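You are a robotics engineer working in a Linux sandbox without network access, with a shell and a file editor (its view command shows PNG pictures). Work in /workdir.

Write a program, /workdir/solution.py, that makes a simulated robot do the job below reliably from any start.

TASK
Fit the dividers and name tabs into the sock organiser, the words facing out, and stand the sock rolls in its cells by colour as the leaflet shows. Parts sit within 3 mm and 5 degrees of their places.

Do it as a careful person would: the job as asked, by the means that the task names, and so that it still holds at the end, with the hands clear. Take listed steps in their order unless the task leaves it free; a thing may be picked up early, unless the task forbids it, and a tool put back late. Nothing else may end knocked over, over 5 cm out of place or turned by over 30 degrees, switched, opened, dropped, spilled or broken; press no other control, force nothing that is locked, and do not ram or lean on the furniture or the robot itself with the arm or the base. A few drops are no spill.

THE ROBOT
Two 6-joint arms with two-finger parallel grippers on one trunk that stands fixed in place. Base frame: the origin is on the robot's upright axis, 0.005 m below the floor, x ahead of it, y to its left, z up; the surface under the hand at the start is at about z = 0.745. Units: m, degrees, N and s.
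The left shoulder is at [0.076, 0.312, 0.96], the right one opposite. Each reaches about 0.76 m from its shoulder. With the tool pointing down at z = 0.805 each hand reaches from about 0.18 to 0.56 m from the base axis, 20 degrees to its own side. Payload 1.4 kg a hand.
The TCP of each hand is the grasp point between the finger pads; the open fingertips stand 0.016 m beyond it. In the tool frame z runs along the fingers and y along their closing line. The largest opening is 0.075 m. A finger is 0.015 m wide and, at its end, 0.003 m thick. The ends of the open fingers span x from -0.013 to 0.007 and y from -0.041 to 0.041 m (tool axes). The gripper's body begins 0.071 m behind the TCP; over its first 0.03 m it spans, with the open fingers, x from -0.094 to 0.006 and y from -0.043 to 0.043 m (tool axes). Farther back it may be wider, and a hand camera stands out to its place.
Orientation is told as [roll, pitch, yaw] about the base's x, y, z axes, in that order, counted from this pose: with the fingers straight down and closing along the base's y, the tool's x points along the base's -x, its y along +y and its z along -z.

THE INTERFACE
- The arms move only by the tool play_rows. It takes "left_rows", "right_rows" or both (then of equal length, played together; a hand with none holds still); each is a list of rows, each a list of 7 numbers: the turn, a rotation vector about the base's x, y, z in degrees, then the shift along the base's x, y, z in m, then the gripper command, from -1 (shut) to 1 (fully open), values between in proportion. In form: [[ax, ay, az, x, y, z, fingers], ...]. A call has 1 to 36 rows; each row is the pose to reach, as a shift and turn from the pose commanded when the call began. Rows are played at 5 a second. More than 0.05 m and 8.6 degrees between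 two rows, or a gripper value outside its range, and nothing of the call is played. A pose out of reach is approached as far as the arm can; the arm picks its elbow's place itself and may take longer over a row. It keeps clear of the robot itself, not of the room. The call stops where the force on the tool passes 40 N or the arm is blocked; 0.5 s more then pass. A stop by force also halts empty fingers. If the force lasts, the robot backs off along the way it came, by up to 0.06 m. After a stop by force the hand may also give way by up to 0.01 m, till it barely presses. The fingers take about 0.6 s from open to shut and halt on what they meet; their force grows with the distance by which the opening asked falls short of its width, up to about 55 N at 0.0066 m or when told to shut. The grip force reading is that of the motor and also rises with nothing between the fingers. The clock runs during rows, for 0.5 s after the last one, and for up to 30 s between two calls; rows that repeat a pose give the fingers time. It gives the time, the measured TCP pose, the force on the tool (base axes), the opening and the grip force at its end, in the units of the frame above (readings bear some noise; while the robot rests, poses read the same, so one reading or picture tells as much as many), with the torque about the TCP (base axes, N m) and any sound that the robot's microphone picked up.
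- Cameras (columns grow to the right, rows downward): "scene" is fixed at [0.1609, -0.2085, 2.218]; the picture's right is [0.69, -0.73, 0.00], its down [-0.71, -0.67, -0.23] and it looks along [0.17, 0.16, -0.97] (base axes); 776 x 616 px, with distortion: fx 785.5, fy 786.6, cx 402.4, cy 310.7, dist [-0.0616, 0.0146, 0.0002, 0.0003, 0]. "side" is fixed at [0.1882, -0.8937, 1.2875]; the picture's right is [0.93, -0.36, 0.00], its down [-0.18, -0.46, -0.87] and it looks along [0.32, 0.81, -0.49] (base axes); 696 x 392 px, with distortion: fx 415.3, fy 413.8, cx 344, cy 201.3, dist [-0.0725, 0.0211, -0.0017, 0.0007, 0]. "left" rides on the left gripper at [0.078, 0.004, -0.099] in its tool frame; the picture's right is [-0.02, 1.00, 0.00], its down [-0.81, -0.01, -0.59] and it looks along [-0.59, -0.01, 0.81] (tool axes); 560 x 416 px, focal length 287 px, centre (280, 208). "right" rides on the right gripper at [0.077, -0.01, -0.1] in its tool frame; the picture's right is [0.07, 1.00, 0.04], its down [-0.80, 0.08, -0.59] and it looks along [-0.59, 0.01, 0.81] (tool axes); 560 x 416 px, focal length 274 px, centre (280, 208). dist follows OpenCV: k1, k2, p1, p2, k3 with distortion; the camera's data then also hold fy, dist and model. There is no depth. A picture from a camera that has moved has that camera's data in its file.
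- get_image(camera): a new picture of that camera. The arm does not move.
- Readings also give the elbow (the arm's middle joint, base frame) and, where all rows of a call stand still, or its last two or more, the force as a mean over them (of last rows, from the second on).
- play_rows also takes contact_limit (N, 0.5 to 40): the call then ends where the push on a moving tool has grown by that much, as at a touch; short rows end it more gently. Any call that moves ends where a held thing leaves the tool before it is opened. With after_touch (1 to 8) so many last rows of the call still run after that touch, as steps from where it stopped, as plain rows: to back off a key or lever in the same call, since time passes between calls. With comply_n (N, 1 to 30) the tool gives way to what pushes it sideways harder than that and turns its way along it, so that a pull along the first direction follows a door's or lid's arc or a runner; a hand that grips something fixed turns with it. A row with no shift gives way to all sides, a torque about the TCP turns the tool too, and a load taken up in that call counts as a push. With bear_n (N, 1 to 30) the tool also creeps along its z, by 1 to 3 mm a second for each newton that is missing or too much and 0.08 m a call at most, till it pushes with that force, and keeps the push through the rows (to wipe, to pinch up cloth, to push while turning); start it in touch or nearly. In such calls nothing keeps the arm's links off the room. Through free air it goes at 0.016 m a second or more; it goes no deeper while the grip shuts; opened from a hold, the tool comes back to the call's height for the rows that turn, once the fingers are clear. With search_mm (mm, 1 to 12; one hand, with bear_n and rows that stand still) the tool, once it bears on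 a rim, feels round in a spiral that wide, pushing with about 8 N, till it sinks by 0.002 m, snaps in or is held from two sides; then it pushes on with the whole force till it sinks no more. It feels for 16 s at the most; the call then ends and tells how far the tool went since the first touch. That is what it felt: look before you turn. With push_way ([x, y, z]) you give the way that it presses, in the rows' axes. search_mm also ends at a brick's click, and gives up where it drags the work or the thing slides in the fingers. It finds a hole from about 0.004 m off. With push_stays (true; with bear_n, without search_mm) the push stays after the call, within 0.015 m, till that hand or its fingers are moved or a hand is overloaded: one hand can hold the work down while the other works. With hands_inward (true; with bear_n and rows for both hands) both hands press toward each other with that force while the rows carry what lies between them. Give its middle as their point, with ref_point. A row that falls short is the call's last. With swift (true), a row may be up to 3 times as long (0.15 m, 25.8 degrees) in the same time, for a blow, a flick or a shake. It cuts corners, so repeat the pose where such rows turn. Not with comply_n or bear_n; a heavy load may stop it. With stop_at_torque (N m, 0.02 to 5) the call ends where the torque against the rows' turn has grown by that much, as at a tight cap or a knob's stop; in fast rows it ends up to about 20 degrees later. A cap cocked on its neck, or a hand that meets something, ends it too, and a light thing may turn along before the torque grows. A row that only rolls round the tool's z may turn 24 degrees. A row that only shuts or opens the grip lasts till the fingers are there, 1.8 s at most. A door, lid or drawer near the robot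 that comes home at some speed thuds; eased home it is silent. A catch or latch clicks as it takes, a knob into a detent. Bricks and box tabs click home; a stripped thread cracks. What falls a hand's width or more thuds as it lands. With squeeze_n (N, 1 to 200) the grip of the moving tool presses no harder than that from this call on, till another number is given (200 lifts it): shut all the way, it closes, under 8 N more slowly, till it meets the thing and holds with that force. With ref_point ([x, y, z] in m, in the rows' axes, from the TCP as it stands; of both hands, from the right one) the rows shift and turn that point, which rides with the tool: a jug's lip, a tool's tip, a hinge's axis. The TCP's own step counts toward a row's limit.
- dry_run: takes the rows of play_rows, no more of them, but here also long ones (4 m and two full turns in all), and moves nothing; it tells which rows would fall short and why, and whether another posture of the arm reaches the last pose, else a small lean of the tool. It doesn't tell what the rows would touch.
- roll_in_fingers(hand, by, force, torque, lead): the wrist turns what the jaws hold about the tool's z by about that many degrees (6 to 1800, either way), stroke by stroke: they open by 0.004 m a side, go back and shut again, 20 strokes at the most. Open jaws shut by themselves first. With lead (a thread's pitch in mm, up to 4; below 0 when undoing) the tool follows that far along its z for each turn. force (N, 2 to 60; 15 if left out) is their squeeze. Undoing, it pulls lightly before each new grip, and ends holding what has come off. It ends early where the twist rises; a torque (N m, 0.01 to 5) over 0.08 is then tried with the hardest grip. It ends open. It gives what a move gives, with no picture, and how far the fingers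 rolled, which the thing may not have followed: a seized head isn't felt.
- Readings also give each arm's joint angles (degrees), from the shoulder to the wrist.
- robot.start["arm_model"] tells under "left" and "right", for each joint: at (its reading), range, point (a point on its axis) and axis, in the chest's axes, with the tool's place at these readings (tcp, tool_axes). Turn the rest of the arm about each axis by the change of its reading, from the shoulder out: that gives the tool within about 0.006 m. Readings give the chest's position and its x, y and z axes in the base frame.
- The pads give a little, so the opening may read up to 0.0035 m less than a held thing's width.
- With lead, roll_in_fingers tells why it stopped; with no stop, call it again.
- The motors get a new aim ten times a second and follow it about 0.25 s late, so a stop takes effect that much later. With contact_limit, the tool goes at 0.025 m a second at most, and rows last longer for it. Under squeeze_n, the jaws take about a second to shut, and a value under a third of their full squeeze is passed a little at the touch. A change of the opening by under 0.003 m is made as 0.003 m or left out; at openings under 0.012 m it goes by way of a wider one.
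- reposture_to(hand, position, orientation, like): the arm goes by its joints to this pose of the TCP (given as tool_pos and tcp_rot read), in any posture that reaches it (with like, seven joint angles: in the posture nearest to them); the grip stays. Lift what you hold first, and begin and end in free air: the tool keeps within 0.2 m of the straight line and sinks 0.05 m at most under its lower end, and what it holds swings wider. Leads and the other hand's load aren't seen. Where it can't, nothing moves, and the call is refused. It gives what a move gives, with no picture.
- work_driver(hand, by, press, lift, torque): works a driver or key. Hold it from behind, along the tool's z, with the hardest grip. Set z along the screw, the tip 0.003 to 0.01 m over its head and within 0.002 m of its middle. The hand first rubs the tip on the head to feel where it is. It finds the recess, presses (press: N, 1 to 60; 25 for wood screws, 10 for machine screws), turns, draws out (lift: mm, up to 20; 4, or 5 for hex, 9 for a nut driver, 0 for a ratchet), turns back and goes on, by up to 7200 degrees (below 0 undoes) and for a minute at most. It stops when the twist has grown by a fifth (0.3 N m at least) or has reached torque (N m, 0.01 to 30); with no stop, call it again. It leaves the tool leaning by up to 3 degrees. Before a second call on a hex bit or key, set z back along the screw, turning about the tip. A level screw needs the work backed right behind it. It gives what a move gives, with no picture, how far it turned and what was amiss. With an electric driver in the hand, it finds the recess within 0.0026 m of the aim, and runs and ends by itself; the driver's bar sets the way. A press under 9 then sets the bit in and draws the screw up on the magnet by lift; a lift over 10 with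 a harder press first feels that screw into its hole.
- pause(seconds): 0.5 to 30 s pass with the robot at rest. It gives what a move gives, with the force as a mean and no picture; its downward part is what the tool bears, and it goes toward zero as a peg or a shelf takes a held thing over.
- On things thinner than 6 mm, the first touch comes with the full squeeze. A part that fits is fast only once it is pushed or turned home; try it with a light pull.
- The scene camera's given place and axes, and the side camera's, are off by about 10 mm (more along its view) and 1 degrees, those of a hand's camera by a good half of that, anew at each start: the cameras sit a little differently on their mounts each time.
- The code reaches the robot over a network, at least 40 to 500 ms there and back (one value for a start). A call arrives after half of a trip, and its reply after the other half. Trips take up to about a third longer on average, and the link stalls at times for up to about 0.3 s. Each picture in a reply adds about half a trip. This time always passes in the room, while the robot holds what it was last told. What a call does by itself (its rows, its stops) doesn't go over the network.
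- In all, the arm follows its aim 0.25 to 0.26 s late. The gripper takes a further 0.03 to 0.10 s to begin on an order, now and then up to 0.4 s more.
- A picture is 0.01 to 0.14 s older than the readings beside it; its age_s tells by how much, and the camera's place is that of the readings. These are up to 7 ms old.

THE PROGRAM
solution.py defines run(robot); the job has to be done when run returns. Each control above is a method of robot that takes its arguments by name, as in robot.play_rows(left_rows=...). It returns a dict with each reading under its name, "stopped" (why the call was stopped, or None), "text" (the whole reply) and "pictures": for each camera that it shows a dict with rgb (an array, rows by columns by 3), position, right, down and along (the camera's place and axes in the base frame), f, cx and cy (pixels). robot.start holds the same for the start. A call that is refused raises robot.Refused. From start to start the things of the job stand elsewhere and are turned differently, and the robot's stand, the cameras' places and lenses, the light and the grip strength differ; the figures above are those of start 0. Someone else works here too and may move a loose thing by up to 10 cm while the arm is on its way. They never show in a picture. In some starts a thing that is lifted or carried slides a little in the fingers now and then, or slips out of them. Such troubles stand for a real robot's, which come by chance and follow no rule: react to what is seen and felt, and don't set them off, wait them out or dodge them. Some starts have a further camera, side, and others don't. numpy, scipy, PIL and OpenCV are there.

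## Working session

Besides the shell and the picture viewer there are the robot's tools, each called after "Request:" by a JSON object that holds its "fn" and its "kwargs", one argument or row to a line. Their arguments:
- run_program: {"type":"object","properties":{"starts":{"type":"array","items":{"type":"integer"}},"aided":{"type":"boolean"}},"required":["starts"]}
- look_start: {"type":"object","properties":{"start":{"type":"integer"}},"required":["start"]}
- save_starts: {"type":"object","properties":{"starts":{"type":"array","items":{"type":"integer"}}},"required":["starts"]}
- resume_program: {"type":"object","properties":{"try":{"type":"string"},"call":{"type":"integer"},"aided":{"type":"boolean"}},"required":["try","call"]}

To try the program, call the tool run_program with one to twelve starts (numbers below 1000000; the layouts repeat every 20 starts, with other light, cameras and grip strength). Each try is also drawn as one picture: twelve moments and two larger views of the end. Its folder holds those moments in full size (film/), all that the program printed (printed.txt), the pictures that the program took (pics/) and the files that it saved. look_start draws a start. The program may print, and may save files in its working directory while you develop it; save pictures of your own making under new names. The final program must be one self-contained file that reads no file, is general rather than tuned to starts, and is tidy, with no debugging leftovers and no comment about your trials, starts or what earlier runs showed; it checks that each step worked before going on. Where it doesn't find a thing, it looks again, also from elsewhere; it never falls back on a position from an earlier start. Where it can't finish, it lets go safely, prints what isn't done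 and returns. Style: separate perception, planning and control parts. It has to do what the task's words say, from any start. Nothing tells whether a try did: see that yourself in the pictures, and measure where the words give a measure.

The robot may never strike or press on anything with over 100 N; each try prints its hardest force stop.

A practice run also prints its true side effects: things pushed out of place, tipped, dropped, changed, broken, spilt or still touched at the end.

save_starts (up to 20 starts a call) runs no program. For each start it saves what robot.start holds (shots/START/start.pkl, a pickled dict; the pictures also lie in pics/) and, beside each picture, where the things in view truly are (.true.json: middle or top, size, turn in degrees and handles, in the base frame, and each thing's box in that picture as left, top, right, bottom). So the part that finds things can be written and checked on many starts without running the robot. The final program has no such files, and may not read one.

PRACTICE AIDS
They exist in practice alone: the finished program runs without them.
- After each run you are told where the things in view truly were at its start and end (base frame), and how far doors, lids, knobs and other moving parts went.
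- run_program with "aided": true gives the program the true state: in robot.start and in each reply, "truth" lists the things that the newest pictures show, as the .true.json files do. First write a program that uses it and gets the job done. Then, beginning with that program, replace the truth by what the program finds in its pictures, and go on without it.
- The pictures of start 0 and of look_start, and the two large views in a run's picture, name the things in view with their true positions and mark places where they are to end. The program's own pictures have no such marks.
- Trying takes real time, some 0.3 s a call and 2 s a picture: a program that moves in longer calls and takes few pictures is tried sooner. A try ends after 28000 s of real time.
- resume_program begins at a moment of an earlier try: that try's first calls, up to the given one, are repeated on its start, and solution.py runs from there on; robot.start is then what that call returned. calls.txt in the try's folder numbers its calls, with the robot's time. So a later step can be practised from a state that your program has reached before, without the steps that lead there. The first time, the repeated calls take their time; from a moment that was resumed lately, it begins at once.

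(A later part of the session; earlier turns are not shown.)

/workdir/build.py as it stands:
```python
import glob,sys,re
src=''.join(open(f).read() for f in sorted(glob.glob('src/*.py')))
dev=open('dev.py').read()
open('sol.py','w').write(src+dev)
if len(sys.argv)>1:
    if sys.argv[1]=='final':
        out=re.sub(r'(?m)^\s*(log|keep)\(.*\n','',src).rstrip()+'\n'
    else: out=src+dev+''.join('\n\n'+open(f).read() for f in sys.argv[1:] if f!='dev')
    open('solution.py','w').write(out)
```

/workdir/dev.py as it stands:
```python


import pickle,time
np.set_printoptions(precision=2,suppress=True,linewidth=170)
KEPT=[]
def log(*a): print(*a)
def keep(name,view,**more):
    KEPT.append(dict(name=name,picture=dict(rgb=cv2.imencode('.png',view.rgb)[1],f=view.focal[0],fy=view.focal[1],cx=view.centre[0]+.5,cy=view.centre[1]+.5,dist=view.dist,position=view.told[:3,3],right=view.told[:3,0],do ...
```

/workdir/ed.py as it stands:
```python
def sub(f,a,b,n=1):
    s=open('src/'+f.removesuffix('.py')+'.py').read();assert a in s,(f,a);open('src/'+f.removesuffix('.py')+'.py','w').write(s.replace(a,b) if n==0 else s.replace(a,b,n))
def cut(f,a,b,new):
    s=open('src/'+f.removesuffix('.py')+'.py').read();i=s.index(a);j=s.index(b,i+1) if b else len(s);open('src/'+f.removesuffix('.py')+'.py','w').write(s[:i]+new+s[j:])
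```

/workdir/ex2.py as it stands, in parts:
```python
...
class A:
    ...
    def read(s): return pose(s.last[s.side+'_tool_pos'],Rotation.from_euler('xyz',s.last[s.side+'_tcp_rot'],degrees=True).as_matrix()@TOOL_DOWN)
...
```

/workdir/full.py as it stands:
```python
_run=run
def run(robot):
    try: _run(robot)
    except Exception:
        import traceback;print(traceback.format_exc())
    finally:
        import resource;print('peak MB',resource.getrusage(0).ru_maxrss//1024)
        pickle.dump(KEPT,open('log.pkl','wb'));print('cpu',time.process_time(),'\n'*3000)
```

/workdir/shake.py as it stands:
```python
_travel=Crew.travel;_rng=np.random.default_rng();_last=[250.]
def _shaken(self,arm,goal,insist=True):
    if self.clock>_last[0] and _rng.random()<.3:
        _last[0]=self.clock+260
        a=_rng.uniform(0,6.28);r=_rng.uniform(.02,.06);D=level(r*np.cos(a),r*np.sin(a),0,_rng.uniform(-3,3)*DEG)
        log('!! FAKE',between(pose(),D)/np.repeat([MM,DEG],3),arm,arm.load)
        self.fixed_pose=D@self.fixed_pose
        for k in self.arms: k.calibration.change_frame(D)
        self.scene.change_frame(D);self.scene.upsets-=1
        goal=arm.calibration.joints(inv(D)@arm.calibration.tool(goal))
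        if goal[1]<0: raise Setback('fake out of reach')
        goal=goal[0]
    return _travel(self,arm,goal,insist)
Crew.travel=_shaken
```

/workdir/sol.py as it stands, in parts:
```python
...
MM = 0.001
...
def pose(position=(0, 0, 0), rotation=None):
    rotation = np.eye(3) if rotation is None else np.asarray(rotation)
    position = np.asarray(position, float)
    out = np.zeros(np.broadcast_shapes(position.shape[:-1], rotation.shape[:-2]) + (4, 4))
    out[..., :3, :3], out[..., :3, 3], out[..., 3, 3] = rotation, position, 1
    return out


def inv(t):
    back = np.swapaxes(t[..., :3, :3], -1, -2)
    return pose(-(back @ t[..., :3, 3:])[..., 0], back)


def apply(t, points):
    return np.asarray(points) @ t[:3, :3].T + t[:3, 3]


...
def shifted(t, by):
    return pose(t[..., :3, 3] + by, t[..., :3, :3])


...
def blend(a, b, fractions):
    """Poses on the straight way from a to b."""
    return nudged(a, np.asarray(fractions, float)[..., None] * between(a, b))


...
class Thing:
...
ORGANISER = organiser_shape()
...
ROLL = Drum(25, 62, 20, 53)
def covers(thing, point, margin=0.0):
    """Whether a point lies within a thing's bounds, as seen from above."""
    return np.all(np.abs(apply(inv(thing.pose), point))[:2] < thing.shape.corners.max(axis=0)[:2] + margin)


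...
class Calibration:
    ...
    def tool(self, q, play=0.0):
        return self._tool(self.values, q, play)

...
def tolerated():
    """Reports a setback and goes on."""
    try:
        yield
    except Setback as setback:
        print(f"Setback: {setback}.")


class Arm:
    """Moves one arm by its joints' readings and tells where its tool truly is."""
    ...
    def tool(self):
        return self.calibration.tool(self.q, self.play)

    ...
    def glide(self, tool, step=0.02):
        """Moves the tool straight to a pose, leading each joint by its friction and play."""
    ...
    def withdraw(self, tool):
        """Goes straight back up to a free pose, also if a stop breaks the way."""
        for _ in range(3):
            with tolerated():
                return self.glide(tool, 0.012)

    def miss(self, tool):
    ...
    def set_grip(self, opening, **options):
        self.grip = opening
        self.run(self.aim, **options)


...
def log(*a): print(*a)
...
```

```bash
cd /workdir && cat > br.sh <<'E'
python3 brief.py "$@" | grep -vE 'name tab t[0-9]+ #[0-9]+ R c[0-9.]+ \[[^]]*\]>\[[^]]*\] o[0-9]+ t[0-9/]+ d[0-9-]+; \[[^]]*\]$' | sed -E 's/ o[0-9]+ t/ t/; s/ d0;/;/; s/Setback: the /S:/g; s/ 0\. 0\. 0\. / /g; s/the held thing left the tool[^;]*;[^;]*/OUT/g'
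E
bash br.sh '024_*'
```

```text
##### 024_start167
  look 1 left  #1 !! gone long divider [ -8. -288. 25.]
  short divider in t280 #60 R c0.8 [0.0 -207 22]>[67 0.0 30] t29/29; !! FAKE [ 5.32 30.27 2.88] right hand short divider; !! tray moved [ 5.31 30.21 0. -0. -0. 2.88]; [-0.1 0.5 0.3 -0.1 0.1 -0.1]
  short divider in t350 #68 R c0.5 [-0.0 -249 23]>[0.0 0.0 30] t20/20; S:short divider has shifted.
  sho0.3 sho0.3 lon0.6
  long divider in t471 #90 R c1.4 [-1.0 -332 21]>[0.0 -34 30] t9/9; !! gone green name tab [ -33. -414. 8.]; Setback: something near the long divider is no longer where it was.
  lon1.1
  green name tab t590 #112 R c7.3 [-60 -442 7.0]>[0.0 -390 17] t26/50 d6; !! FAKE [-21.9 8.09 -1.92] right hand None; !! tray moved [-21.85 8.33 0. 0. -0. -1.92]; S:tray or the organiser has shifted.
  green name tab t609 #113 R c8.4 [-60 -442 7.0]>[-85 -390 17] t26/50 d6; slid[-3.5 -0.1 5.7]; [-0.9 1.3 0.6 0.1 0.0 0.4]
  orange name tab t701 #130 R c10.9 [105 -355 7.0]>[-110 -325 8.0] t1/0; slid[6.6 -8.7 3.0]; [-0.3 -0.0 -9.1 0.2 0.8 -0.1]
  blu0.9 blu0.5 yel1.8 yel0.9
  red sock roll t1008 #184 L c2.0 [30 359 30]>[100 0.0 39] t34/34; !! FAKE [-25.22 9.45 2.48] left hand None; !! tray moved [-25.6 9.53 2.43]; S:tray or the organiser has shifted.
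  red1.4 red1.8 whi1.6 whi1.6 tea1.0 tea2.9 tea0.9 pin0.6
  pink sock roll t1363 #245 L c1.8 [21 244 31]>[-100 -67 39] t0/0; !! FAKE [48.37 20.45 -2.13] left hand None; !! tray moved [48.4 20.36 -0. -0. -0. -2.14]; S:tray or the organiser has shifted.
  pin1.2
  inspect [('teal', 0.61, 0.83), ('white', 0.6, 0.72), ('red', 0.63, 0.75), ('white', 0.57, 0.81)]
  whi1.9 tea1.0
  inspect [('white', 0.67, 0.71), ('red', 0.63, 0.78)]
  ['Done: the di', 'cpu 319.5479']
##### 024_start169
  short divider in t262 #51 R c5.5 [-0.0 -249 22]>[67 0.0 30] t39/39; !! FAKE [ 5.47 53.75 -1.17] left hand None; !! tray moved [ 5.48 53.67 -1.18]; [0.1 -0.5 0.1 -0.0 0.1 -0.0]
  sho0.4 sho0.2
  long divider in t408 #73 R c1.8 [-0.0 -333 22]>[0.0 34 30] t30/29; !! gone yellow name tab [ 8. -377. 12.]; Setback: something near the long divider is no longer where it was.
  long divider in t447 #79 R c2.0 [0.0 -333 22]>[0.0 34 30] t40/39; S:long divider has shifted.
  long divider in t466 #81 L cinf [2.0 -309 22]>[0.0 34 30] t60/59; L cinf [1.0 -309 22]>[0.0 34 30] o5 t59/59 d0; R c1.6 [2.0 -309 22]>[0.0 34 30] o25 t40/39 d0; L cinf [2.0 -309 22]>[0.0 34 30] o5 t60/59 d0; L cinf [2.0 -309 22]>[0.0 34 30] o5 t60/59 d0; L cinf [2.0 -309 22]>[0.0 34 30] o5 t60/59 d0; R c1.6 [1.0 -309 22]>[0.0 34 30] o25 t39/39 d0; L cinf [1.0 -309 22]>[0.0 34 30] o5 t59/59 d0; L cinf [1.0 -309 22]>[0.0 34 30] o5 t59/59 d0; L cinf [1.0 -309 22]>[0.0 34 30] o5 t59/59 d0
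  long divider in t500 #83 R c3.1 [0.0 -333 22]>[0.0 34 30] t49/50; slid[-12 -15 -2.9]; [-0.4 0.1 0.1 -0.2 -0.1 -0.1]
  long divider in t559 #90 R c1.6 [2.0 -309 22]>[0.0 -34 30] t29/29; S:long divider is no longer where it was.; !! FAKE [46.9 0.46 -0.02] left hand None; !! tray moved [46.89 0.51 0. -0. 0. -0.02]
  lon0.7
  orange name tab t644 #102 R c7.4 [85 -390 18]>[-136 0.0 44] t9/9; S:right hand can't reach that far.; S:right hand can't reach that far.; S:right hand can't reach that far.; [0.4 0.5 -0.1 -0.1 -0.0 0.1]
  green name tab t746 #117 R c6.8 [-110 -326 7.0]>[-85 -390 17] t34/55 d6; slid[-3.5 1.4 7.8]; [1.2 0.5 0.4 0.0 0.0 0.2]
  yellow name tab t854 #131 R c11.4 [11 -431 13]>[-110 -325 8.0] t15/14; slid[2.4 -5.2 1.1]; [-0.7 0.2 4.5 -0.2 0.2 0.0]
  yellow name tab t902 #140 R c6.9 [-111 -320 7.0]>[-85 -390 17] t35/55 d6; !! FAKE [17.46 34.48 0.16] left hand None; !! tray moved [17.68 34.39 0.18]; S:tray or the organiser has shifted.
  blu0.6 blu0.8 yel0.8
  yellow sock roll t1187 #178 L c1.8 [133 253 32]>[-100 67 39] t0/0; !! FAKE [32.25 10.03 -1.2 ] left hand None; !! tray moved [32.15 10.09 0. -0. -0. -1.2 ]; S:tray or the organiser has shifted.
  yel0.4 red1.0 red0.7 whi0.9 whi1.1 tea1.7
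  teal sock roll t1499 #222 R c2.0 [-132 270 31]>[34 -67 39] t45/45; !! FAKE [-31.45 47.82 -1.46] left hand None; !! tray moved [-31.38 47.79 -0. -0. 0. -1.47]; S:tray or the organiser has shifted.
  tea1.3 pin0.7 pin0.6
  inspect []
  ['Done: the di', 'cpu 299.0652']
##### 024_start176
  short divider in t250 #52 R c0.5 [-0.0 -249 22]>[67 0.0 30] t20/20; !! FAKE [ 2.05 37.36 -0.96] right hand short divider; !! tray moved [ 2.06 37.41 -0. 0. 0. -0.96]; slid[2.3 -6.0 0.1]; !! held up [1.8 6.1] 37.81; [-1.3 0.1 0.1 -0.0 -0.0 -0.1]
  sho0.4 sho0.2 lon0.4
  long divider in t414 #85 R c1.1 [-0.0 -333 22]>[0.0 -34 30] t9/9; !! gone yellow name tab [ -2. -403. 2.]; Setback: something near the long divider is no longer where it was.; !! gone orange name tab [ 62. -399. 13.]
  long divider in t444 #90 R c1.4 [1.0 -333 22]>[0.0 -34 30] t9/9; !! stopped in row 5 (right hand): OUT; S:right hand was stopped: stopped in row 5 (right hand): OUT; !! slipped long divider 0.0 [ -39. -334. 90.]; S:long divider has left the fingers.
  lon0.2
  orange name tab t571 #111 R c4.7 [67 -435 12]>[-136 0.0 44] t39/20 d3; !! FAKE [48.66 22.16 2.71] right hand None; !! tray moved [48.5 22.11 -0. 0. -0. 2.69]; S:tray or the organiser has shifted.
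  orange name tab t592 #112 R c5.5 [136 -409 12]>[0.0 -390 17] t10/9; S:orange name tab is no longer where it was.; !! gone yellow name tab [ 73. -418. 1.]
  yellow name tab t751 #132 R c7.1 [3.0 -441 1.0]>[0.0 -390 17] t35/55 d6; slid[-1.2 0.2 6.2]; [-0.2 0.7 0.4 -0.1 0.1 0.0]
  blu1.3 blu0.1
  yellow sock roll t936 #162 L c1.7 [24 332 31]>[-34 67 39] t0/0; !! FAKE [-16.6 42.25 1.47] left hand None; !! tray moved [-16.71 42.21 0. -0. -0. 1.45]; S:tray or the organiser has shifted.
  yel2.2 yel1.6 yel0.8 red2.4 red0.9
  red sock roll t1176 #198 L c1.8 [49 163 31]>[34 0.0 39] t0/0; !! FAKE [-16.55 -38.12 -0.72] left hand red sock roll; !! tray moved [-16.46 -38.11 -0. -0. -0. -0.72]; !! held up [2.7 4. ] 52.73; [1.0 -0.2 0.1 -0.1 -0.1 0.1]
  whi0.6 whi1.2 tea0.4 tea0.3 pin1.1
  pink sock roll t1432 #243 L c2.4 [195 261 26]>[-100 -67 39] t29/29; [-0.0 0.9 0.4 -0.1 -0.0 0.2]; !! FAKE [-50.26 18.54 -0.7 ] right hand None; !! tray moved [-50.29 18.53 -0. -0. -0. -0.71]
  inspect []
  ['Done: the di', 'cpu 268.7296']
##### 024_start179
  short divider in t266 #56 R c2.1 [-0.0 -249 22]>[67 0.0 30] t39/39; !! FAKE [49.71 6.35 -2.9 ] right hand None; !! tray moved [49.74 6.42 -0. -0. 0. -2.88]; S:tray or the organiser has shifted.
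  sho0.5 sho0.8 sho0.6 lon0.9 lon0.3
  green name tab t553 #107 R c7.0 [-110 -324 7.0]>[0.0 -390 17] t35/55 d6; !! FAKE [-5.27 30.33 -1.97] right hand None; !! tray moved [-5.26 30.37 -0. 0. 0. -1.98]; S:tray or the organiser has shifted.
  green name tab t570 #108 R c8.1 [-110 -324 7.0]>[-85 -390 17] t35/55 d9; slid[-2.2 0.9 7.0]; [-0.3 0.5 0.4 -0.1 0.0 0.7]
  green name tab t614 #117 R c1.2 [-85 -390 18]>[-136 -67 44] t0/0; !! gone orange name tab [ 30. -425. 2.]; Setback: something near the green name tab is no longer where it was.
  green name tab t670 #123 R c1.9 [-85 -390 17]>[-136 -67 44] t27/30; slid[-1.7 2.3 5.1]; [0.1 -0.1 0.1 -0.2 0.1 -0.8]
  blu0.7
  blue sock roll t840 #155 L c1.8 [39 363 32]>[34 67 39] t0/0; !! FAKE [-41.49 -24.96 0.34] left hand blue sock roll; !! tray moved [-41.64 -25.21 -0. 0. 0. 0.32]; [-0.3 -1.2 0.1 -0.0 0.0 0.1]; Setback: fake out of reach.
  blu1.0
  yellow sock roll t928 #172 L c1.7 [-126 276 32]>[-34 67 39] t0/0; S:yellow sock roll has shifted.
  yel0.8 yel0.9 red1.7 red1.2 whi0.8
  white sock roll t1127 #212 L c2.1 [150 326 26]>[-100 0.0 39] t35/34; !! FAKE [17.28 42.48 -2.7 ] left hand None; !! tray moved [15.46 0.48 -0. -0. 0. -2.68]; !! organiser moved [ 0.03 42.07 -0.03]; !! tray moved [-0.02 42.18 -0. 0. 0. -0.01]; !! organiser moved [ 0.07 -42.09 -0.03]; S:tray or the organiser has shifted.
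  white sock roll t1139 #213 L c3.4 [150 326 26]>[-100 0.0 39] t30/29; S:white sock roll is no longer where it was.
  whi2.3 whi0.7 tea0.9 tea0.9 pin1.9
  pink sock roll t1356 #252 L c2.1 [113 162 31]>[-101 -67 39] t39/40; slid[-8.3 -6.0 1.8]; [-0.7 1.2 -0.0 0.0 -0.0 0.1]; !! FAKE [ 28.47 -24.17 1.19] left hand None; !! tray moved [ 28.46 -24.23 -0. 0. 0. 1.18]
  inspect [('red', 0.61, 0.73)]
  ['Done: the di', 'cpu 291.3038']
```

```bash
cd /workdir && cat > e1.py <<'E'
from ed import *
sub('k_arm','''        """Goes straight back up to a free pose, also if a stop breaks the way."""
        for _ in range(3):
            with tolerated():
                return self.glide(tool, 0.012)
''','''        """Goes straight back up to a free pose, or as far toward it as the arm reaches, also if a stop breaks the way."""
        for share in (1, 0.9, 0.7, 0.5):
            with tolerated():
                return self.glide(blend(self.tool, tool, share), 0.012)
''')
E
python3 e1.py; cat > drop.py <<'E'
_withdraw=Arm.withdraw;_rng=np.random.default_rng();_n={}
def _dropping(self,tool):
    p=self.load
    if p is not None and not covers(Thing('o',ORGANISER,pose()),self.tool[:3,3],.02) and _n.setdefault(p,0)<(2 if p.shape is not ROLL else 1):
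        _n[p]+=1
        if _rng.random()<(.3 if p.shape is ROLL else .7):
            self.glide(blend(self.tool,tool,_rng.uniform(.6,1)),.012);log('!! FAKE drop')
            self.set_grip(self.opening+.006);self.run([self.aim]*3);_withdraw(self,shifted(tool,.005*Z));self.set_grip(0)
            return
    return _withdraw(self,tool)
Arm.withdraw=_dropping
E
python3 build.py drop.py full.py
```

```text
(no output)
```

Request:
{"fn": "run_program", "kwargs": {
  "starts": [160,161,174,175]
}}

```text
start 160: the program ran to its end; ended at 2652 s after 1464 calls; force stops 0; side effects: none; picture: runs/025_start160/film.png
truly, at the start (base frame, m): sock organiser middle [0.494, -0.01, 0.777], turned -96.0 degrees; short divider middle [0.477, -0.191, 0.773], turned 172.0 degrees; short divider middle [0.472, -0.216, 0.773], turned 174.0 degrees; short divider middle [0.468, -0.258, 0.773], turned 174.0 degrees; long divider middle [0.457, -0.316, 0.773], turned 174.0 degrees; long divider middle [0.458, -0.341, 0.773], turned 174.0 degrees; yellow name tab middle [0.476, -0.379, 0.76], turned 125.0 degrees; orange name tab middle [0.513, -0.466, 0.752], turned 131.0 degrees; green name tab middle [0.318, -0.434, 0.76], turned -137.0 degrees; yellow sock roll middle [0.496, 0.238, 0.782], turned -129.0 degrees; yellow sock roll middle [0.65, 0.223, 0.782], turned -21.0 degrees; blue sock roll middle [0.753, 0.133, 0.776], turned -50.0 degrees; blue sock roll middle [0.552, 0.347, 0.782], turned 170.0 degrees; white sock roll middle [0.556, 0.137, 0.782], turned 81.0 degrees; white sock roll middle [0.728, 0.255, 0.776], turned 84.0 degrees; red sock roll middle [0.575, 0.244, 0.782], turned 92.0 degrees
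truly, at the end (base frame, m): sock organiser middle [0.494, -0.011, 0.777], turned -96.0 degrees; short divider middle [0.428, -0.003, 0.781], turned -96.0 degrees; short divider middle [0.494, -0.011, 0.781], turned -96.0 degrees; short divider middle [0.56, -0.018, 0.781], turned -96.0 degrees; long divider middle [0.498, 0.023, 0.781], turned 174.0 degrees; long divider middle [0.49, -0.044, 0.781], turned 174.0 degrees; yellow name tab middle [0.367, 0.071, 0.795], turned -97.0 degrees; orange name tab middle [0.359, 0.004, 0.795], turned -95.0 degrees; green name tab middle [0.353, -0.064, 0.795], turned -96.0 degrees; yellow sock roll middle [0.467, 0.061, 0.79], turned -90.0 degrees; yellow sock roll middle [0.4, 0.068, 0.79], turned -61.0 degrees; blue sock roll middle [0.535, 0.053, 0.79], turned -130.0 degrees; blue sock roll middle [0.601, 0.046, 0.79], turned 139.0 degrees; white sock roll middle [0.462, -0.007, 0.79], turned -159.0 degrees; white sock roll middle [0.394, 0.001, 0.79], turned 54.0 degrees; red sock roll middle [0.527, -0.014, 0.79], turned -167.0 degrees

start 161: the program ran to its end; ended at 2729 s after 1303 calls; force stops 0; side effects: none; picture: runs/025_start161/film.png
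truly, at the start (base frame, m): sock organiser middle [0.362, -0.066, 0.762], turned -97.0 degrees; short divider middle [0.344, -0.23, 0.758], turned 173.0 degrees; short divider middle [0.36, -0.254, 0.758], turned 172.0 degrees; short divider middle [0.334, -0.313, 0.758], turned 173.0 degrees; long divider middle [0.329, -0.355, 0.758], turned 173.0 degrees; long divider middle [0.324, -0.397, 0.758], turned 173.0 degrees; yellow name tab middle [0.318, -0.453, 0.754], turned -97.0 degrees; orange name tab middle [0.402, -0.463, 0.754], turned -97.0 degrees; green name tab middle [0.253, -0.441, 0.745], turned 83.0 degrees; yellow sock roll middle [0.448, 0.253, 0.767], turned 136.0 degrees; yellow sock roll middle [0.261, 0.101, 0.767], turned -90.0 degrees; blue sock roll middle [0.491, 0.096, 0.767], turned 176.0 degrees; blue sock roll middle [0.345, 0.133, 0.767], turned -32.0 degrees; white sock roll middle [0.414, 0.096, 0.767], turned -124.0 degrees; white sock roll middle [0.599, 0.298, 0.761], turned 32.0 degrees; red sock roll middle [0.351, 0.197, 0.767], turned 34.0 degrees
truly, at the end (base frame, m): sock organiser middle [0.343, -0.089, 0.762], turned -98.0 degrees; short divider middle [0.343, -0.089, 0.766], turned -98.0 degrees; short divider middle [0.276, -0.08, 0.766], turned -97.0 degrees; short divider middle [0.409, -0.098, 0.766], turned -98.0 degrees; long divider middle [0.347, -0.056, 0.766], turned 172.0 degrees; long divider middle [0.339, -0.123, 0.766], turned 172.0 degrees; yellow name tab middle [0.217, -0.006, 0.78], turned -99.0 degrees; orange name tab middle [0.208, -0.072, 0.78], turned -98.0 degrees; green name tab middle [0.199, -0.137, 0.78], turned -98.0 degrees; yellow sock roll middle [0.252, -0.009, 0.775], turned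 -65.0 degrees; yellow sock roll middle [0.319, -0.018, 0.775], turned -153.0 degrees; blue sock roll middle [0.384, -0.027, 0.775], turned -44.0 degrees; blue sock roll middle [0.452, -0.036, 0.775], turned 156.0 degrees; white sock roll middle [0.309, -0.085, 0.775], turned -146.0 degrees; white sock roll middle [0.243, -0.077, 0.775], turned 161.0 degrees; red sock roll middle [0.441, -0.102, 0.775], turned 33.0 degrees

start 174: the program ran to its end; ended at 2493 s after 1368 calls; force stops 0; side effects: none; picture: runs/025_start174/film.png
truly, at the start (base frame, m): sock organiser middle [0.417, -0.045, 0.774], turned -84.0 degrees; short divider middle [0.435, -0.191, 0.77], turned -177.0 degrees; short divider middle [0.439, -0.25, 0.77], turned -174.0 degrees; short divider middle [0.447, -0.275, 0.77], turned -173.0 degrees; long divider middle [0.447, -0.334, 0.77], turned -174.0 degrees; long divider middle [0.455, -0.359, 0.77], turned -175.0 degrees; yellow name tab middle [0.48, -0.476, 0.749], turned -174.0 degrees; orange name tab middle [0.554, -0.377, 0.755], turned -10.0 degrees; green name tab middle [0.388, -0.479, 0.762], turned -29.0 degrees; yellow sock roll middle [0.445, 0.112, 0.779], turned 130.0 degrees; yellow sock roll middle [0.411, 0.3, 0.779], turned 155.0 degrees; blue sock roll middle [0.614, 0.146, 0.773], turned 169.0 degrees; blue sock roll middle [0.272, 0.216, 0.779], turned -13.0 degrees; white sock roll middle [0.348, 0.12, 0.779], turned 77.0 degrees; white sock roll middle [0.569, 0.361, 0.775], turned 160.0 degrees; red sock roll middle [0.349, 0.22, 0.779], turned -31.0 degrees
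truly, at the end (base frame, m): sock organiser middle [0.435, -0.069, 0.774], turned -84.0 degrees; short divider middle [0.369, -0.076, 0.778], turned -84.0 degrees; short divider middle [0.502, -0.061, 0.778], turned -84.0 degrees; short divider middle [0.435, -0.068, 0.778], turned 96.0 degrees; long divider middle [0.432, -0.035, 0.778], turned -174.0 degrees; long divider middle [0.439, -0.102, 0.778], turned -174.0 degrees; yellow name tab middle [0.293, -0.016, 0.792], turned -84.0 degrees; orange name tab middle [0.3, -0.084, 0.792], turned -84.0 degrees; green name tab middle [0.307, -0.149, 0.792], turned -84.0 degrees; yellow sock roll middle [0.328, -0.012, 0.787], turned -101.0 degrees; yellow sock roll middle [0.395, -0.004, 0.787], turned -75.0 degrees; blue sock roll middle [0.461, 0.0, 0.787], turned 129.0 degrees; blue sock roll middle [0.528, 0.008, 0.787], turned 47.0 degrees; white sock roll middle [0.403, -0.072, 0.787], turned 43.0 degrees; white sock roll middle [0.335, -0.079, 0.787], turned -104.0 degrees; red sock roll middle [0.535, -0.057, 0.787], turned -122.0 degrees

start 175: the program ran to its end; ended at 2932 s after 1342 calls; force stops 0; side effects: none; picture: runs/025_start175/film.png
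truly, at the start (base frame, m): sock organiser middle [0.431, 0.019, 0.766], turned -92.0 degrees; short divider middle [0.424, -0.146, 0.762], turned 178.0 degrees; short divider middle [0.417, -0.207, 0.762], turned 178.0 degrees; short divider middle [0.42, -0.23, 0.762], turned 178.0 degrees; long divider middle [0.419, -0.272, 0.762], turned 178.0 degrees; long divider middle [0.417, -0.314, 0.762], turned 178.0 degrees; yellow name tab middle [0.424, -0.344, 0.753], turned 157.0 degrees; orange name tab middle [0.5, -0.374, 0.758], turned -92.0 degrees; green name tab middle [0.301, -0.413, 0.741], turned 178.0 degrees; yellow sock roll middle [0.314, 0.261, 0.771], turned 42.0 degrees; yellow sock roll middle [0.315, 0.386, 0.771], turned -157.0 degrees; blue sock roll middle [0.385, 0.174, 0.771], turned 49.0 degrees; blue sock roll middle [0.576, 0.351, 0.771], turned 88.0 degrees; white sock roll middle [0.555, 0.204, 0.771], turned 86.0 degrees; white sock roll middle [0.321, 0.187, 0.771], turned -131.0 degrees; red sock roll middle [0.421, 0.375, 0.771], turned -89.0 degrees
truly, at the end (base frame, m): sock organiser middle [0.43, 0.019, 0.766], turned -92.0 degrees; short divider middle [0.497, 0.016, 0.77], turned 88.0 degrees; short divider middle [0.363, 0.021, 0.77], turned -92.0 degrees; short divider middle [0.43, 0.019, 0.77], turned -92.0 degrees; long divider middle [0.431, 0.053, 0.77], turned 178.0 degrees; long divider middle [0.429, -0.015, 0.77], turned 178.0 degrees; yellow name tab middle [0.298, 0.093, 0.784], turned -93.0 degrees; orange name tab middle [0.295, 0.024, 0.784], turned -93.0 degrees; green name tab middle [0.292, -0.043, 0.784], turned -92.0 degrees; yellow sock roll middle [0.332, 0.091, 0.779], turned 73.0 degrees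; yellow sock roll middle [0.4, 0.087, 0.779], turned -147.0 degrees; blue sock roll middle [0.533, 0.082, 0.779], turned 48.0 degrees; blue sock roll middle [0.468, 0.084, 0.779], turned -163.0 degrees; white sock roll middle [0.331, 0.022, 0.779], turned 171.0 degrees; white sock roll middle [0.397, 0.022, 0.779], turned -107.0 degrees; red sock roll middle [0.531, 0.015, 0.779], turned 21.0 degrees
```

```bash
cd /workdir
cat > t87.py <<'E'
import re,glob,sys,numpy as np
num=lambda s:np.array(re.findall(r'-?\d+\.?\d*(?:e[-+]\d+)?|inf',s),float)
for f in sorted(glob.glob(f'runs/{sys.argv[1]}/printed.txt')):
    T=open(f).read();print(f[5:17],T.count('FAKE'),[l for l in T.split('\n') if l.startswith(('Done','Not done','cpu','!! tray','!! organiser'))])
    for b in T.split('\n== ')[1:]:
        if 'FAKE' in b and 'divider' in b[:20]: print('  ',[l.strip()[6:].replace(' ',',').replace(',,',',') for l in b.split('\n') if 'again' in l],end='')
    import collections;print('\n',collections.Counter(re.sub(r'(short|long|\w+ name|\w+ sock) ','',l[13:60]) for l in T.split('\n') if l.startswith('Setback')))
E
python3 t87.py '025_*'
```

```text
025_start160 19 ['Done: the dividers, name tabs and sock rolls were all seen in their places.', 'cpu 539.444102503 ']
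   ['0.73,98,[,-2.4,-249.6,,22.3],[-0.,0.,0.]']   ['0.69,98,[,-4.6,-249.4,,22.2],[-0.,0.,0.]']   ['0.72,98,[,-0.6,-206.9,,22.3],[0.,0.,0.]']   ['0.76,98,[,-3.7,-207.2,,22.1],[-0.,0.,0.]']   ['0.72,98,[,,1.1,-183.,,22.3],[-0.,0.,-2.]']   ['0.77,131,[,-7.1,-307.9,,22.3],[-0.,0.,1.]']   ['0.85,131,[,-9.,-307.8,,21.7],[0.,0.,1.]']   ['0.67,131,[,-0.3,-333.5,,21.5],[,0.,0.,-0.]']
 Counter({'divider has left the fingers.': 8, 'roll has left the fingers.': 6, 'tab has left the fingers.': 5, 'divider has shifted.': 1, 'fingers met something on their way down to the ': 1, 'right hand was stopped: it fell short.': 1})
025_start161 17 ['!! organiser moved [-16.67 -25.54   0.     0.     0.    -0.98]', 'Done: the dividers, name tabs and sock rolls were all seen in their places.', 'cpu 523.839120855 ']
   ['0.68,98,[,20.2,-186.8,,22.2],[-0.,0.,-1.]']   ['0.75,98,[,21.9,-186.8,,22.,],[-1.,0.,-1.]']   ['0.7,131,[,,0.5,-290.8,,22.1],[-0.,-0.,-0.]']   ['0.73,131,[,,2.6,-290.5,,22.2],[-0.,0.,-0.]']   ['0.75,131,[,,0.7,-333.3,,22.2],[-1.,0.,0.]']   ['0.7,131,[,,1.1,-333.,,22.,],[,1.,0.,-0.]']
 Counter({'divider has left the fingers.': 6, 'tab has left the fingers.': 6, 'roll has left the fingers.': 5, 'roll has shifted.': 2, "tab can't be set down as it now sit": 1})
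025_start174 11 ['!! organiser moved [ 15.54 -25.51   0.     0.     0.     0.08]', 'Done: the dividers, name tabs and sock rolls were all seen in their places.', 'cpu 427.09424671 ']
   ['0.7,98,[,,3.4,-232.2,,22.,],[-0.,0.,1.]']   ['0.83,98,[,,3.8,-146.4,,22.3],[-0.,-0.,-3.]']   ['0.77,131,[,-1.8,-290.3,,22.1],[-0.,0.,-0.]']   ['0.72,131,[,,4.,-314.8,,21.7],[-0.,0.,-1.]']   ['0.72,131,[,,4.3,-314.9,,22.1],[-1.,0.,-1.]']
 Counter({'divider has left the fingers.': 5, 'tab has left the fingers.': 3, 'roll has shifted.': 3, 'roll has left the fingers.': 3, 'fingers met something on their way down to the ': 2, 'left hand was stopped: stopped in row 6 (left h': 1})
025_start175 14 ['Done: the dividers, name tabs and sock rolls were all seen in their places.', 'cpu 526.171231195 ']
   ['0.75,98,[,-1.6,-165.2,,22.2],[,0.,0.,-0.]']   ['0.75,98,[,-2.9,-165.3,,22.1],[0.,0.,0.]']   ['0.65,131,[,-3.9,-291.4,,21.9],[0.,0.,0.]']
 Counter({'roll has left the fingers.': 7, 'tab has left the fingers.': 4, 'divider has left the fingers.': 3, 'fingers met something on their way down to the ': 3})
```

```bash
cd /workdir && cat > t88.py <<'E'
# believed organiser pose against where the last inspection saw tabs (x) and long dividers (y)
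from lib1 import *
import re,glob
num=lambda s:np.array(re.findall(r'-?\d+\.?\d*(?:e[-+]\d+)?|inf',s),float)
for f in sorted(glob.glob('runs/02[2345]_*/log.pkl')):
    L=pickle.load(open(f,'rb'));O=L[-1]['org'];I=[l for l in open(f.replace('log.pkl','printed.txt')) if l.startswith('inspect')][-17:]
    P=lambda k:np.array([apply(inv(O),num(l)[-3:]*MM)/MM for l in I if k in l])
    print(f[5:8],f[14:17],'x',(P('tab')[:,0].mean()+135.5).round(1),'y',P('long')[:,1].mean().round(1),'tabs',(np.sort(P('tab')[:,1])-[-67,0,67]).round(1),'rolls',P('roll').mean(0)[:2].round(1),'worst',max(num(l)[2] for l in I))
E
python3 t88.py
```

```text
022 169 x 0.1 y 0.4 tabs [-1.3 -0.1 -0.4] rolls [-0.1  0.7] worst 0.62
022 170 x -0.1 y 0.1 tabs [ 0.  -0.4  0.9] rolls [-0.5  0.4] worst 0.66
022 172 x 0.0 y -0.2 tabs [-0.1  0.6 -0.1] rolls [-0.4 -0. ] worst 0.61
022 173 x -0.5 y 0.1 tabs [0.3 1.2 1.2] rolls [-0.1 -0.4] worst 0.56
022 174 x -0.5 y -0.1 tabs [ 0.4  0.4 -0.5] rolls [-0.3 -0.3] worst 0.79
022 175 x -0.1 y -0.3 tabs [-1.2 -0.3  0.6] rolls [0.3 0.3] worst 0.66
023 160 x -0.0 y 0.1 tabs [-0.6  0.2 -0.7] rolls [-0.1  0.3] worst 0.7
023 161 x -0.3 y -0.0 tabs [-1.1 -1.   1.3] rolls [-0.4 -0.1] worst 0.65
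023 162 x -0.1 y 0.4 tabs [0.3 0.3 0. ] rolls [0.  0.2] worst 0.57
023 167 x 0.1 y 0.1 tabs [0.7 0.7 1. ] rolls [-0.3  0.4] worst 0.65
023 176 x -0.4 y -0.6 tabs [-1.4 -0.2  0.2] rolls [ 0.2 -0. ] worst 0.64
023 179 x -0.2 y -0.3 tabs [1.3 0.1 0.2] rolls [-0.5  0.3] worst 0.66
024 167 x 0.0 y 0.2 tabs [-1.4  1.1  0.8] rolls [-0.2  1. ] worst 0.78
024 169 x -0.2 y 0.4 tabs [-1.1 -0.6  0.1] rolls [-0.   0.3] worst 0.54
024 176 x -0.3 y 0.1 tabs [-1.  -2.1 -1.2] rolls [0.1 0. ] worst 0.7
024 179 x -0.4 y -0.3 tabs [-0.3  0.5  0.3] rolls [-0.2  0.4] worst 0.73/workdir/t88.py:8: RuntimeWarning: Mean of empty slice.
  print(f[5:8],f[14:17],'x',(P('tab')[:,0].mean()+135.5).round(1),'y',P('long')[:,1].mean().round(1),'tabs',(np.sort(P('tab')[:,1])-[-67,0,67]).round(1),'rolls',P('roll').mean(0)[:2].round(1),'worst',max(num(l)[2] for l in I))
numpy/_core/_methods.py:144: RuntimeWarning: invalid value encountered in scalar divide
  ret = ret.dtype.type(ret / rcount)
Traceback (most recent call last):
  File "/workdir/t88.py", line 8, in <module>
    print(f[5:8],f[14:17],'x',(P('tab')[:,0].mean()+135.5).round(1),'y',P('long')[:,1].mean().round(1),'tabs',(np.sort(P('tab')[:,1])-[-67,0,67]).round(1),'rolls',P('roll').mean(0)[:2].round(1),'worst',max(num(l)[2] for l in I))
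                                                                                                                                                                   ~~~~~~~~~~~~~~~~~^^^^
IndexError: invalid index to scalar variable.
```

```bash
cd /workdir && cat src/a_geom.py src/b_kin.py | head -250; python3 -m pyflakes --version; python3 -m pycodestyle --version; python3 -m black --version
```

```text
import contextlib
import functools
import itertools
from dataclasses import dataclass

import cv2
import numpy as np
from scipy import ndimage
from scipy.optimize import linear_sum_assignment
from scipy.sparse.csgraph import dijkstra
from scipy.spatial import ConvexHull, cKDTree
from scipy.spatial.transform import Rotation

# =============================================================================
# Geometry: poses are 4 x 4 matrices, lengths are metres, angles are radians
# =============================================================================

MM = 0.001
DEG = np.pi / 180
X, Y, Z = np.eye(3)
TOOL_DOWN = np.diag([-1.0, 1.0, -1.0])
CHANCE = np.random.default_rng(0)


def rot(vector):
    """Rotation matrix (or matrices) of a rotation vector."""
    return Rotation.from_rotvec(np.array(vector, float).reshape(-1, 3)).as_matrix().reshape(np.shape(vector) + (3,))


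def rotvec(matrix):
    return Rotation.from_matrix(np.array(matrix).reshape(-1, 3, 3)).as_rotvec().reshape(np.shape(matrix)[:-1])


def unit(v):
    return v / np.maximum(np.linalg.norm(v, axis=-1, keepdims=True), 1e-12)


def pose(position=(0, 0, 0), rotation=None):
    rotation = np.eye(3) if rotation is None else np.asarray(rotation)
    position = np.asarray(position, float)
    out = np.zeros(np.broadcast_shapes(position.shape[:-1], rotation.shape[:-2]) + (4, 4))
    out[..., :3, :3], out[..., :3, 3], out[..., 3, 3] = rotation, position, 1
    return out


def inv(t):
    back = np.swapaxes(t[..., :3, :3], -1, -2)
    return pose(-(back @ t[..., :3, 3:])[..., 0], back)


def apply(t, points):
    return np.asarray(points) @ t[:3, :3].T + t[:3, 3]


def carried(poses, points):
    """The points as each of many poses places them."""
    return points @ np.swapaxes(poses[..., :3, :3], -1, -2) + poses[..., None, :3, 3]


def shifted(t, by):
    return pose(t[..., :3, 3] + by, t[..., :3, :3])


def nudged(t, step):
    """The pose after a small shift and turn, both in its own axes."""
    return t @ pose(step[..., :3], rot(step[..., 3:]))


def between(a, b):
    """The step that nudges pose a to pose b."""
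    d = inv(a) @ b
    return np.concatenate([d[..., :3, 3], rotvec(d[..., :3, :3])], axis=-1)


def gap(a, b):
    """Distance and angle between two poses."""
    d = between(a, b)
    return np.linalg.norm(d[..., :3], axis=-1), np.linalg.norm(d[..., 3:], axis=-1)


def blend(a, b, fractions):
    """Poses on the straight way from a to b."""
    return nudged(a, np.asarray(fractions, float)[..., None] * between(a, b))


def heading(t):
    return np.arctan2(t[..., 1, 0], t[..., 0, 0])


def level(x, y, z, yaw):
    return pose((x, y, z), rot(Z * yaw))


def directions(count):
    """Unit vectors spread evenly over the sphere."""
    z, around = 1 - (2 * np.arange(count) + 1) / count, np.arange(count) * np.pi * (3 - np.sqrt(5))
    return np.c_[np.sqrt(1 - z * z) * np.cos(around), np.sqrt(1 - z * z) * np.sin(around), z]


def turn_onto(a, b):
    """The least rotation that brings direction a to direction b."""
    axis = np.cross(a, b) + 1e-9 * X
    return rot(unit(axis) * np.arctan2(np.linalg.norm(axis, axis=-1), np.sum(a * b, axis=-1))[..., None])


def spun(turns, step, span=360):
    """The rotations, each turned about the vertical in steps of so many degrees."""
    return (rot(np.arange(0, span, step)[:, None, None] * DEG * Z) @ turns).reshape(-1, 3, 3)


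def lattice(xs, ys, zs):
    return np.stack(np.meshgrid(xs, ys, zs, indexing="ij"), axis=-1).reshape(-1, 3)


class Kinematics:
    """One arm's chain. Its joints are counted: swing, shoulder, elbow, wrist pitch, wrist lean, roll."""

    READ = [0, 1, 3, 4, 5, 6]
    SQUARE = np.radians([0, 0, 90, 90, 90, 0])
    AXES = np.array([Z, Y, Y, Y, X, Z])

    def __init__(self, start, side):
        model = start["arm_model"][side]
        chest = pose(start["chest position"], np.array(start["chest axes"]).T)
        points, axes = np.array(model["point"])[self.READ], unit(np.array(model["axis"])[self.READ])
        moved, joints, signs = chest, [], []
        for point, axis, nominal, turn in zip(points, axes, self.AXES, self.SQUARE - np.radians(model["at"])[self.READ]):
            joints.append(apply(moved, point))
            signs.append(np.sign(moved[:3, :3] @ axis @ nominal))
            moved = moved @ pose(point, rot(axis * turn)) @ pose(-point)
        self.signs = np.array(signs)
        self.limits = np.sort((np.radians(model["range"])[self.READ] - self.SQUARE[:, None]) * self.signs[:, None])
        joints = np.array(joints + [apply(moved, model["tcp"])])
        joints[:, 1] = joints[0, 1]
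        joints[4, 0], joints[5, 2] = joints[5, 0], joints[4, 2]
        self.foot = joints[0]
        self.links = np.diff(joints, axis=0)

    def from_reading(self, degrees):
        return (np.radians(degrees)[self.READ] - self.SQUARE) * self.signs

    def frames(self, q):
        """The frame after each joint, then the tool's; q may be a stack of joint vectors."""
        q = np.asarray(q)
        out, t = [], pose(self.foot)
        for j in range(6):
            t = t @ pose(rotation=rot(q[..., j, None] * self.AXES[j]))
            out.append(t)
            t = t @ pose(self.links[j])
        return out + [t @ pose(rotation=TOOL_DOWN)]

    def forward(self, q):
        return self.frames(q)[-1]

    def inverse(self, tool):
        """Elbow-up joints for tool poses, and whether the arm is long enough."""
        turn = tool[..., :3, :3] @ TOOL_DOWN
        wrist = tool[..., :3, 3] - turn @ self.links[5] - self.foot
        swing = np.arctan2(wrist[..., 1], wrist[..., 0])
        m = rot(-swing[..., None] * Z) @ turn
        pitch = np.arctan2(m[..., 0, 2], m[..., 2, 2])
        lean = -np.arcsin(np.clip(m[..., 1, 2], -1, 1))
        roll = np.arctan2(m[..., 1, 0], m[..., 1, 1])
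        first, upper, fore, drop = (link[2] + 1j * link[0] for link in self.links[:4])
        span = wrist[..., 2] + 1j * np.hypot(wrist[..., 0], wrist[..., 1]) - first - drop * np.exp(1j * pitch)
        cosine = (abs(span) ** 2 - abs(upper) ** 2 - abs(fore) ** 2) / (2 * abs(upper) * abs(fore))
        bend = np.arccos(np.clip(cosine, -1, 1))
        elbow = bend - np.angle(fore / upper)
        shoulder = np.angle(span / (upper + fore * np.exp(1j * elbow)))
        q = np.stack([swing, shoulder, elbow, pitch - shoulder - elbow, lean, roll], axis=-1)
        return q, cosine < 1

    def bend(self, q):
        """The elbow's angle from full stretch."""
        return q[..., 2] + np.arctan2(self.links[2, 0], self.links[2, 2])

    def room(self, q):
        """The angle left to the nearest joint limit, or (counted at a third) to full stretch."""
        to_limit = np.minimum(q - self.limits[:, 0], self.limits[:, 1] - q).min(axis=-1)
        return np.minimum(to_limit, self.bend(q) / 3)
python3.13: No module named pyflakes
python3.13: No module named pycodestyle
python3.13: No module named black
```

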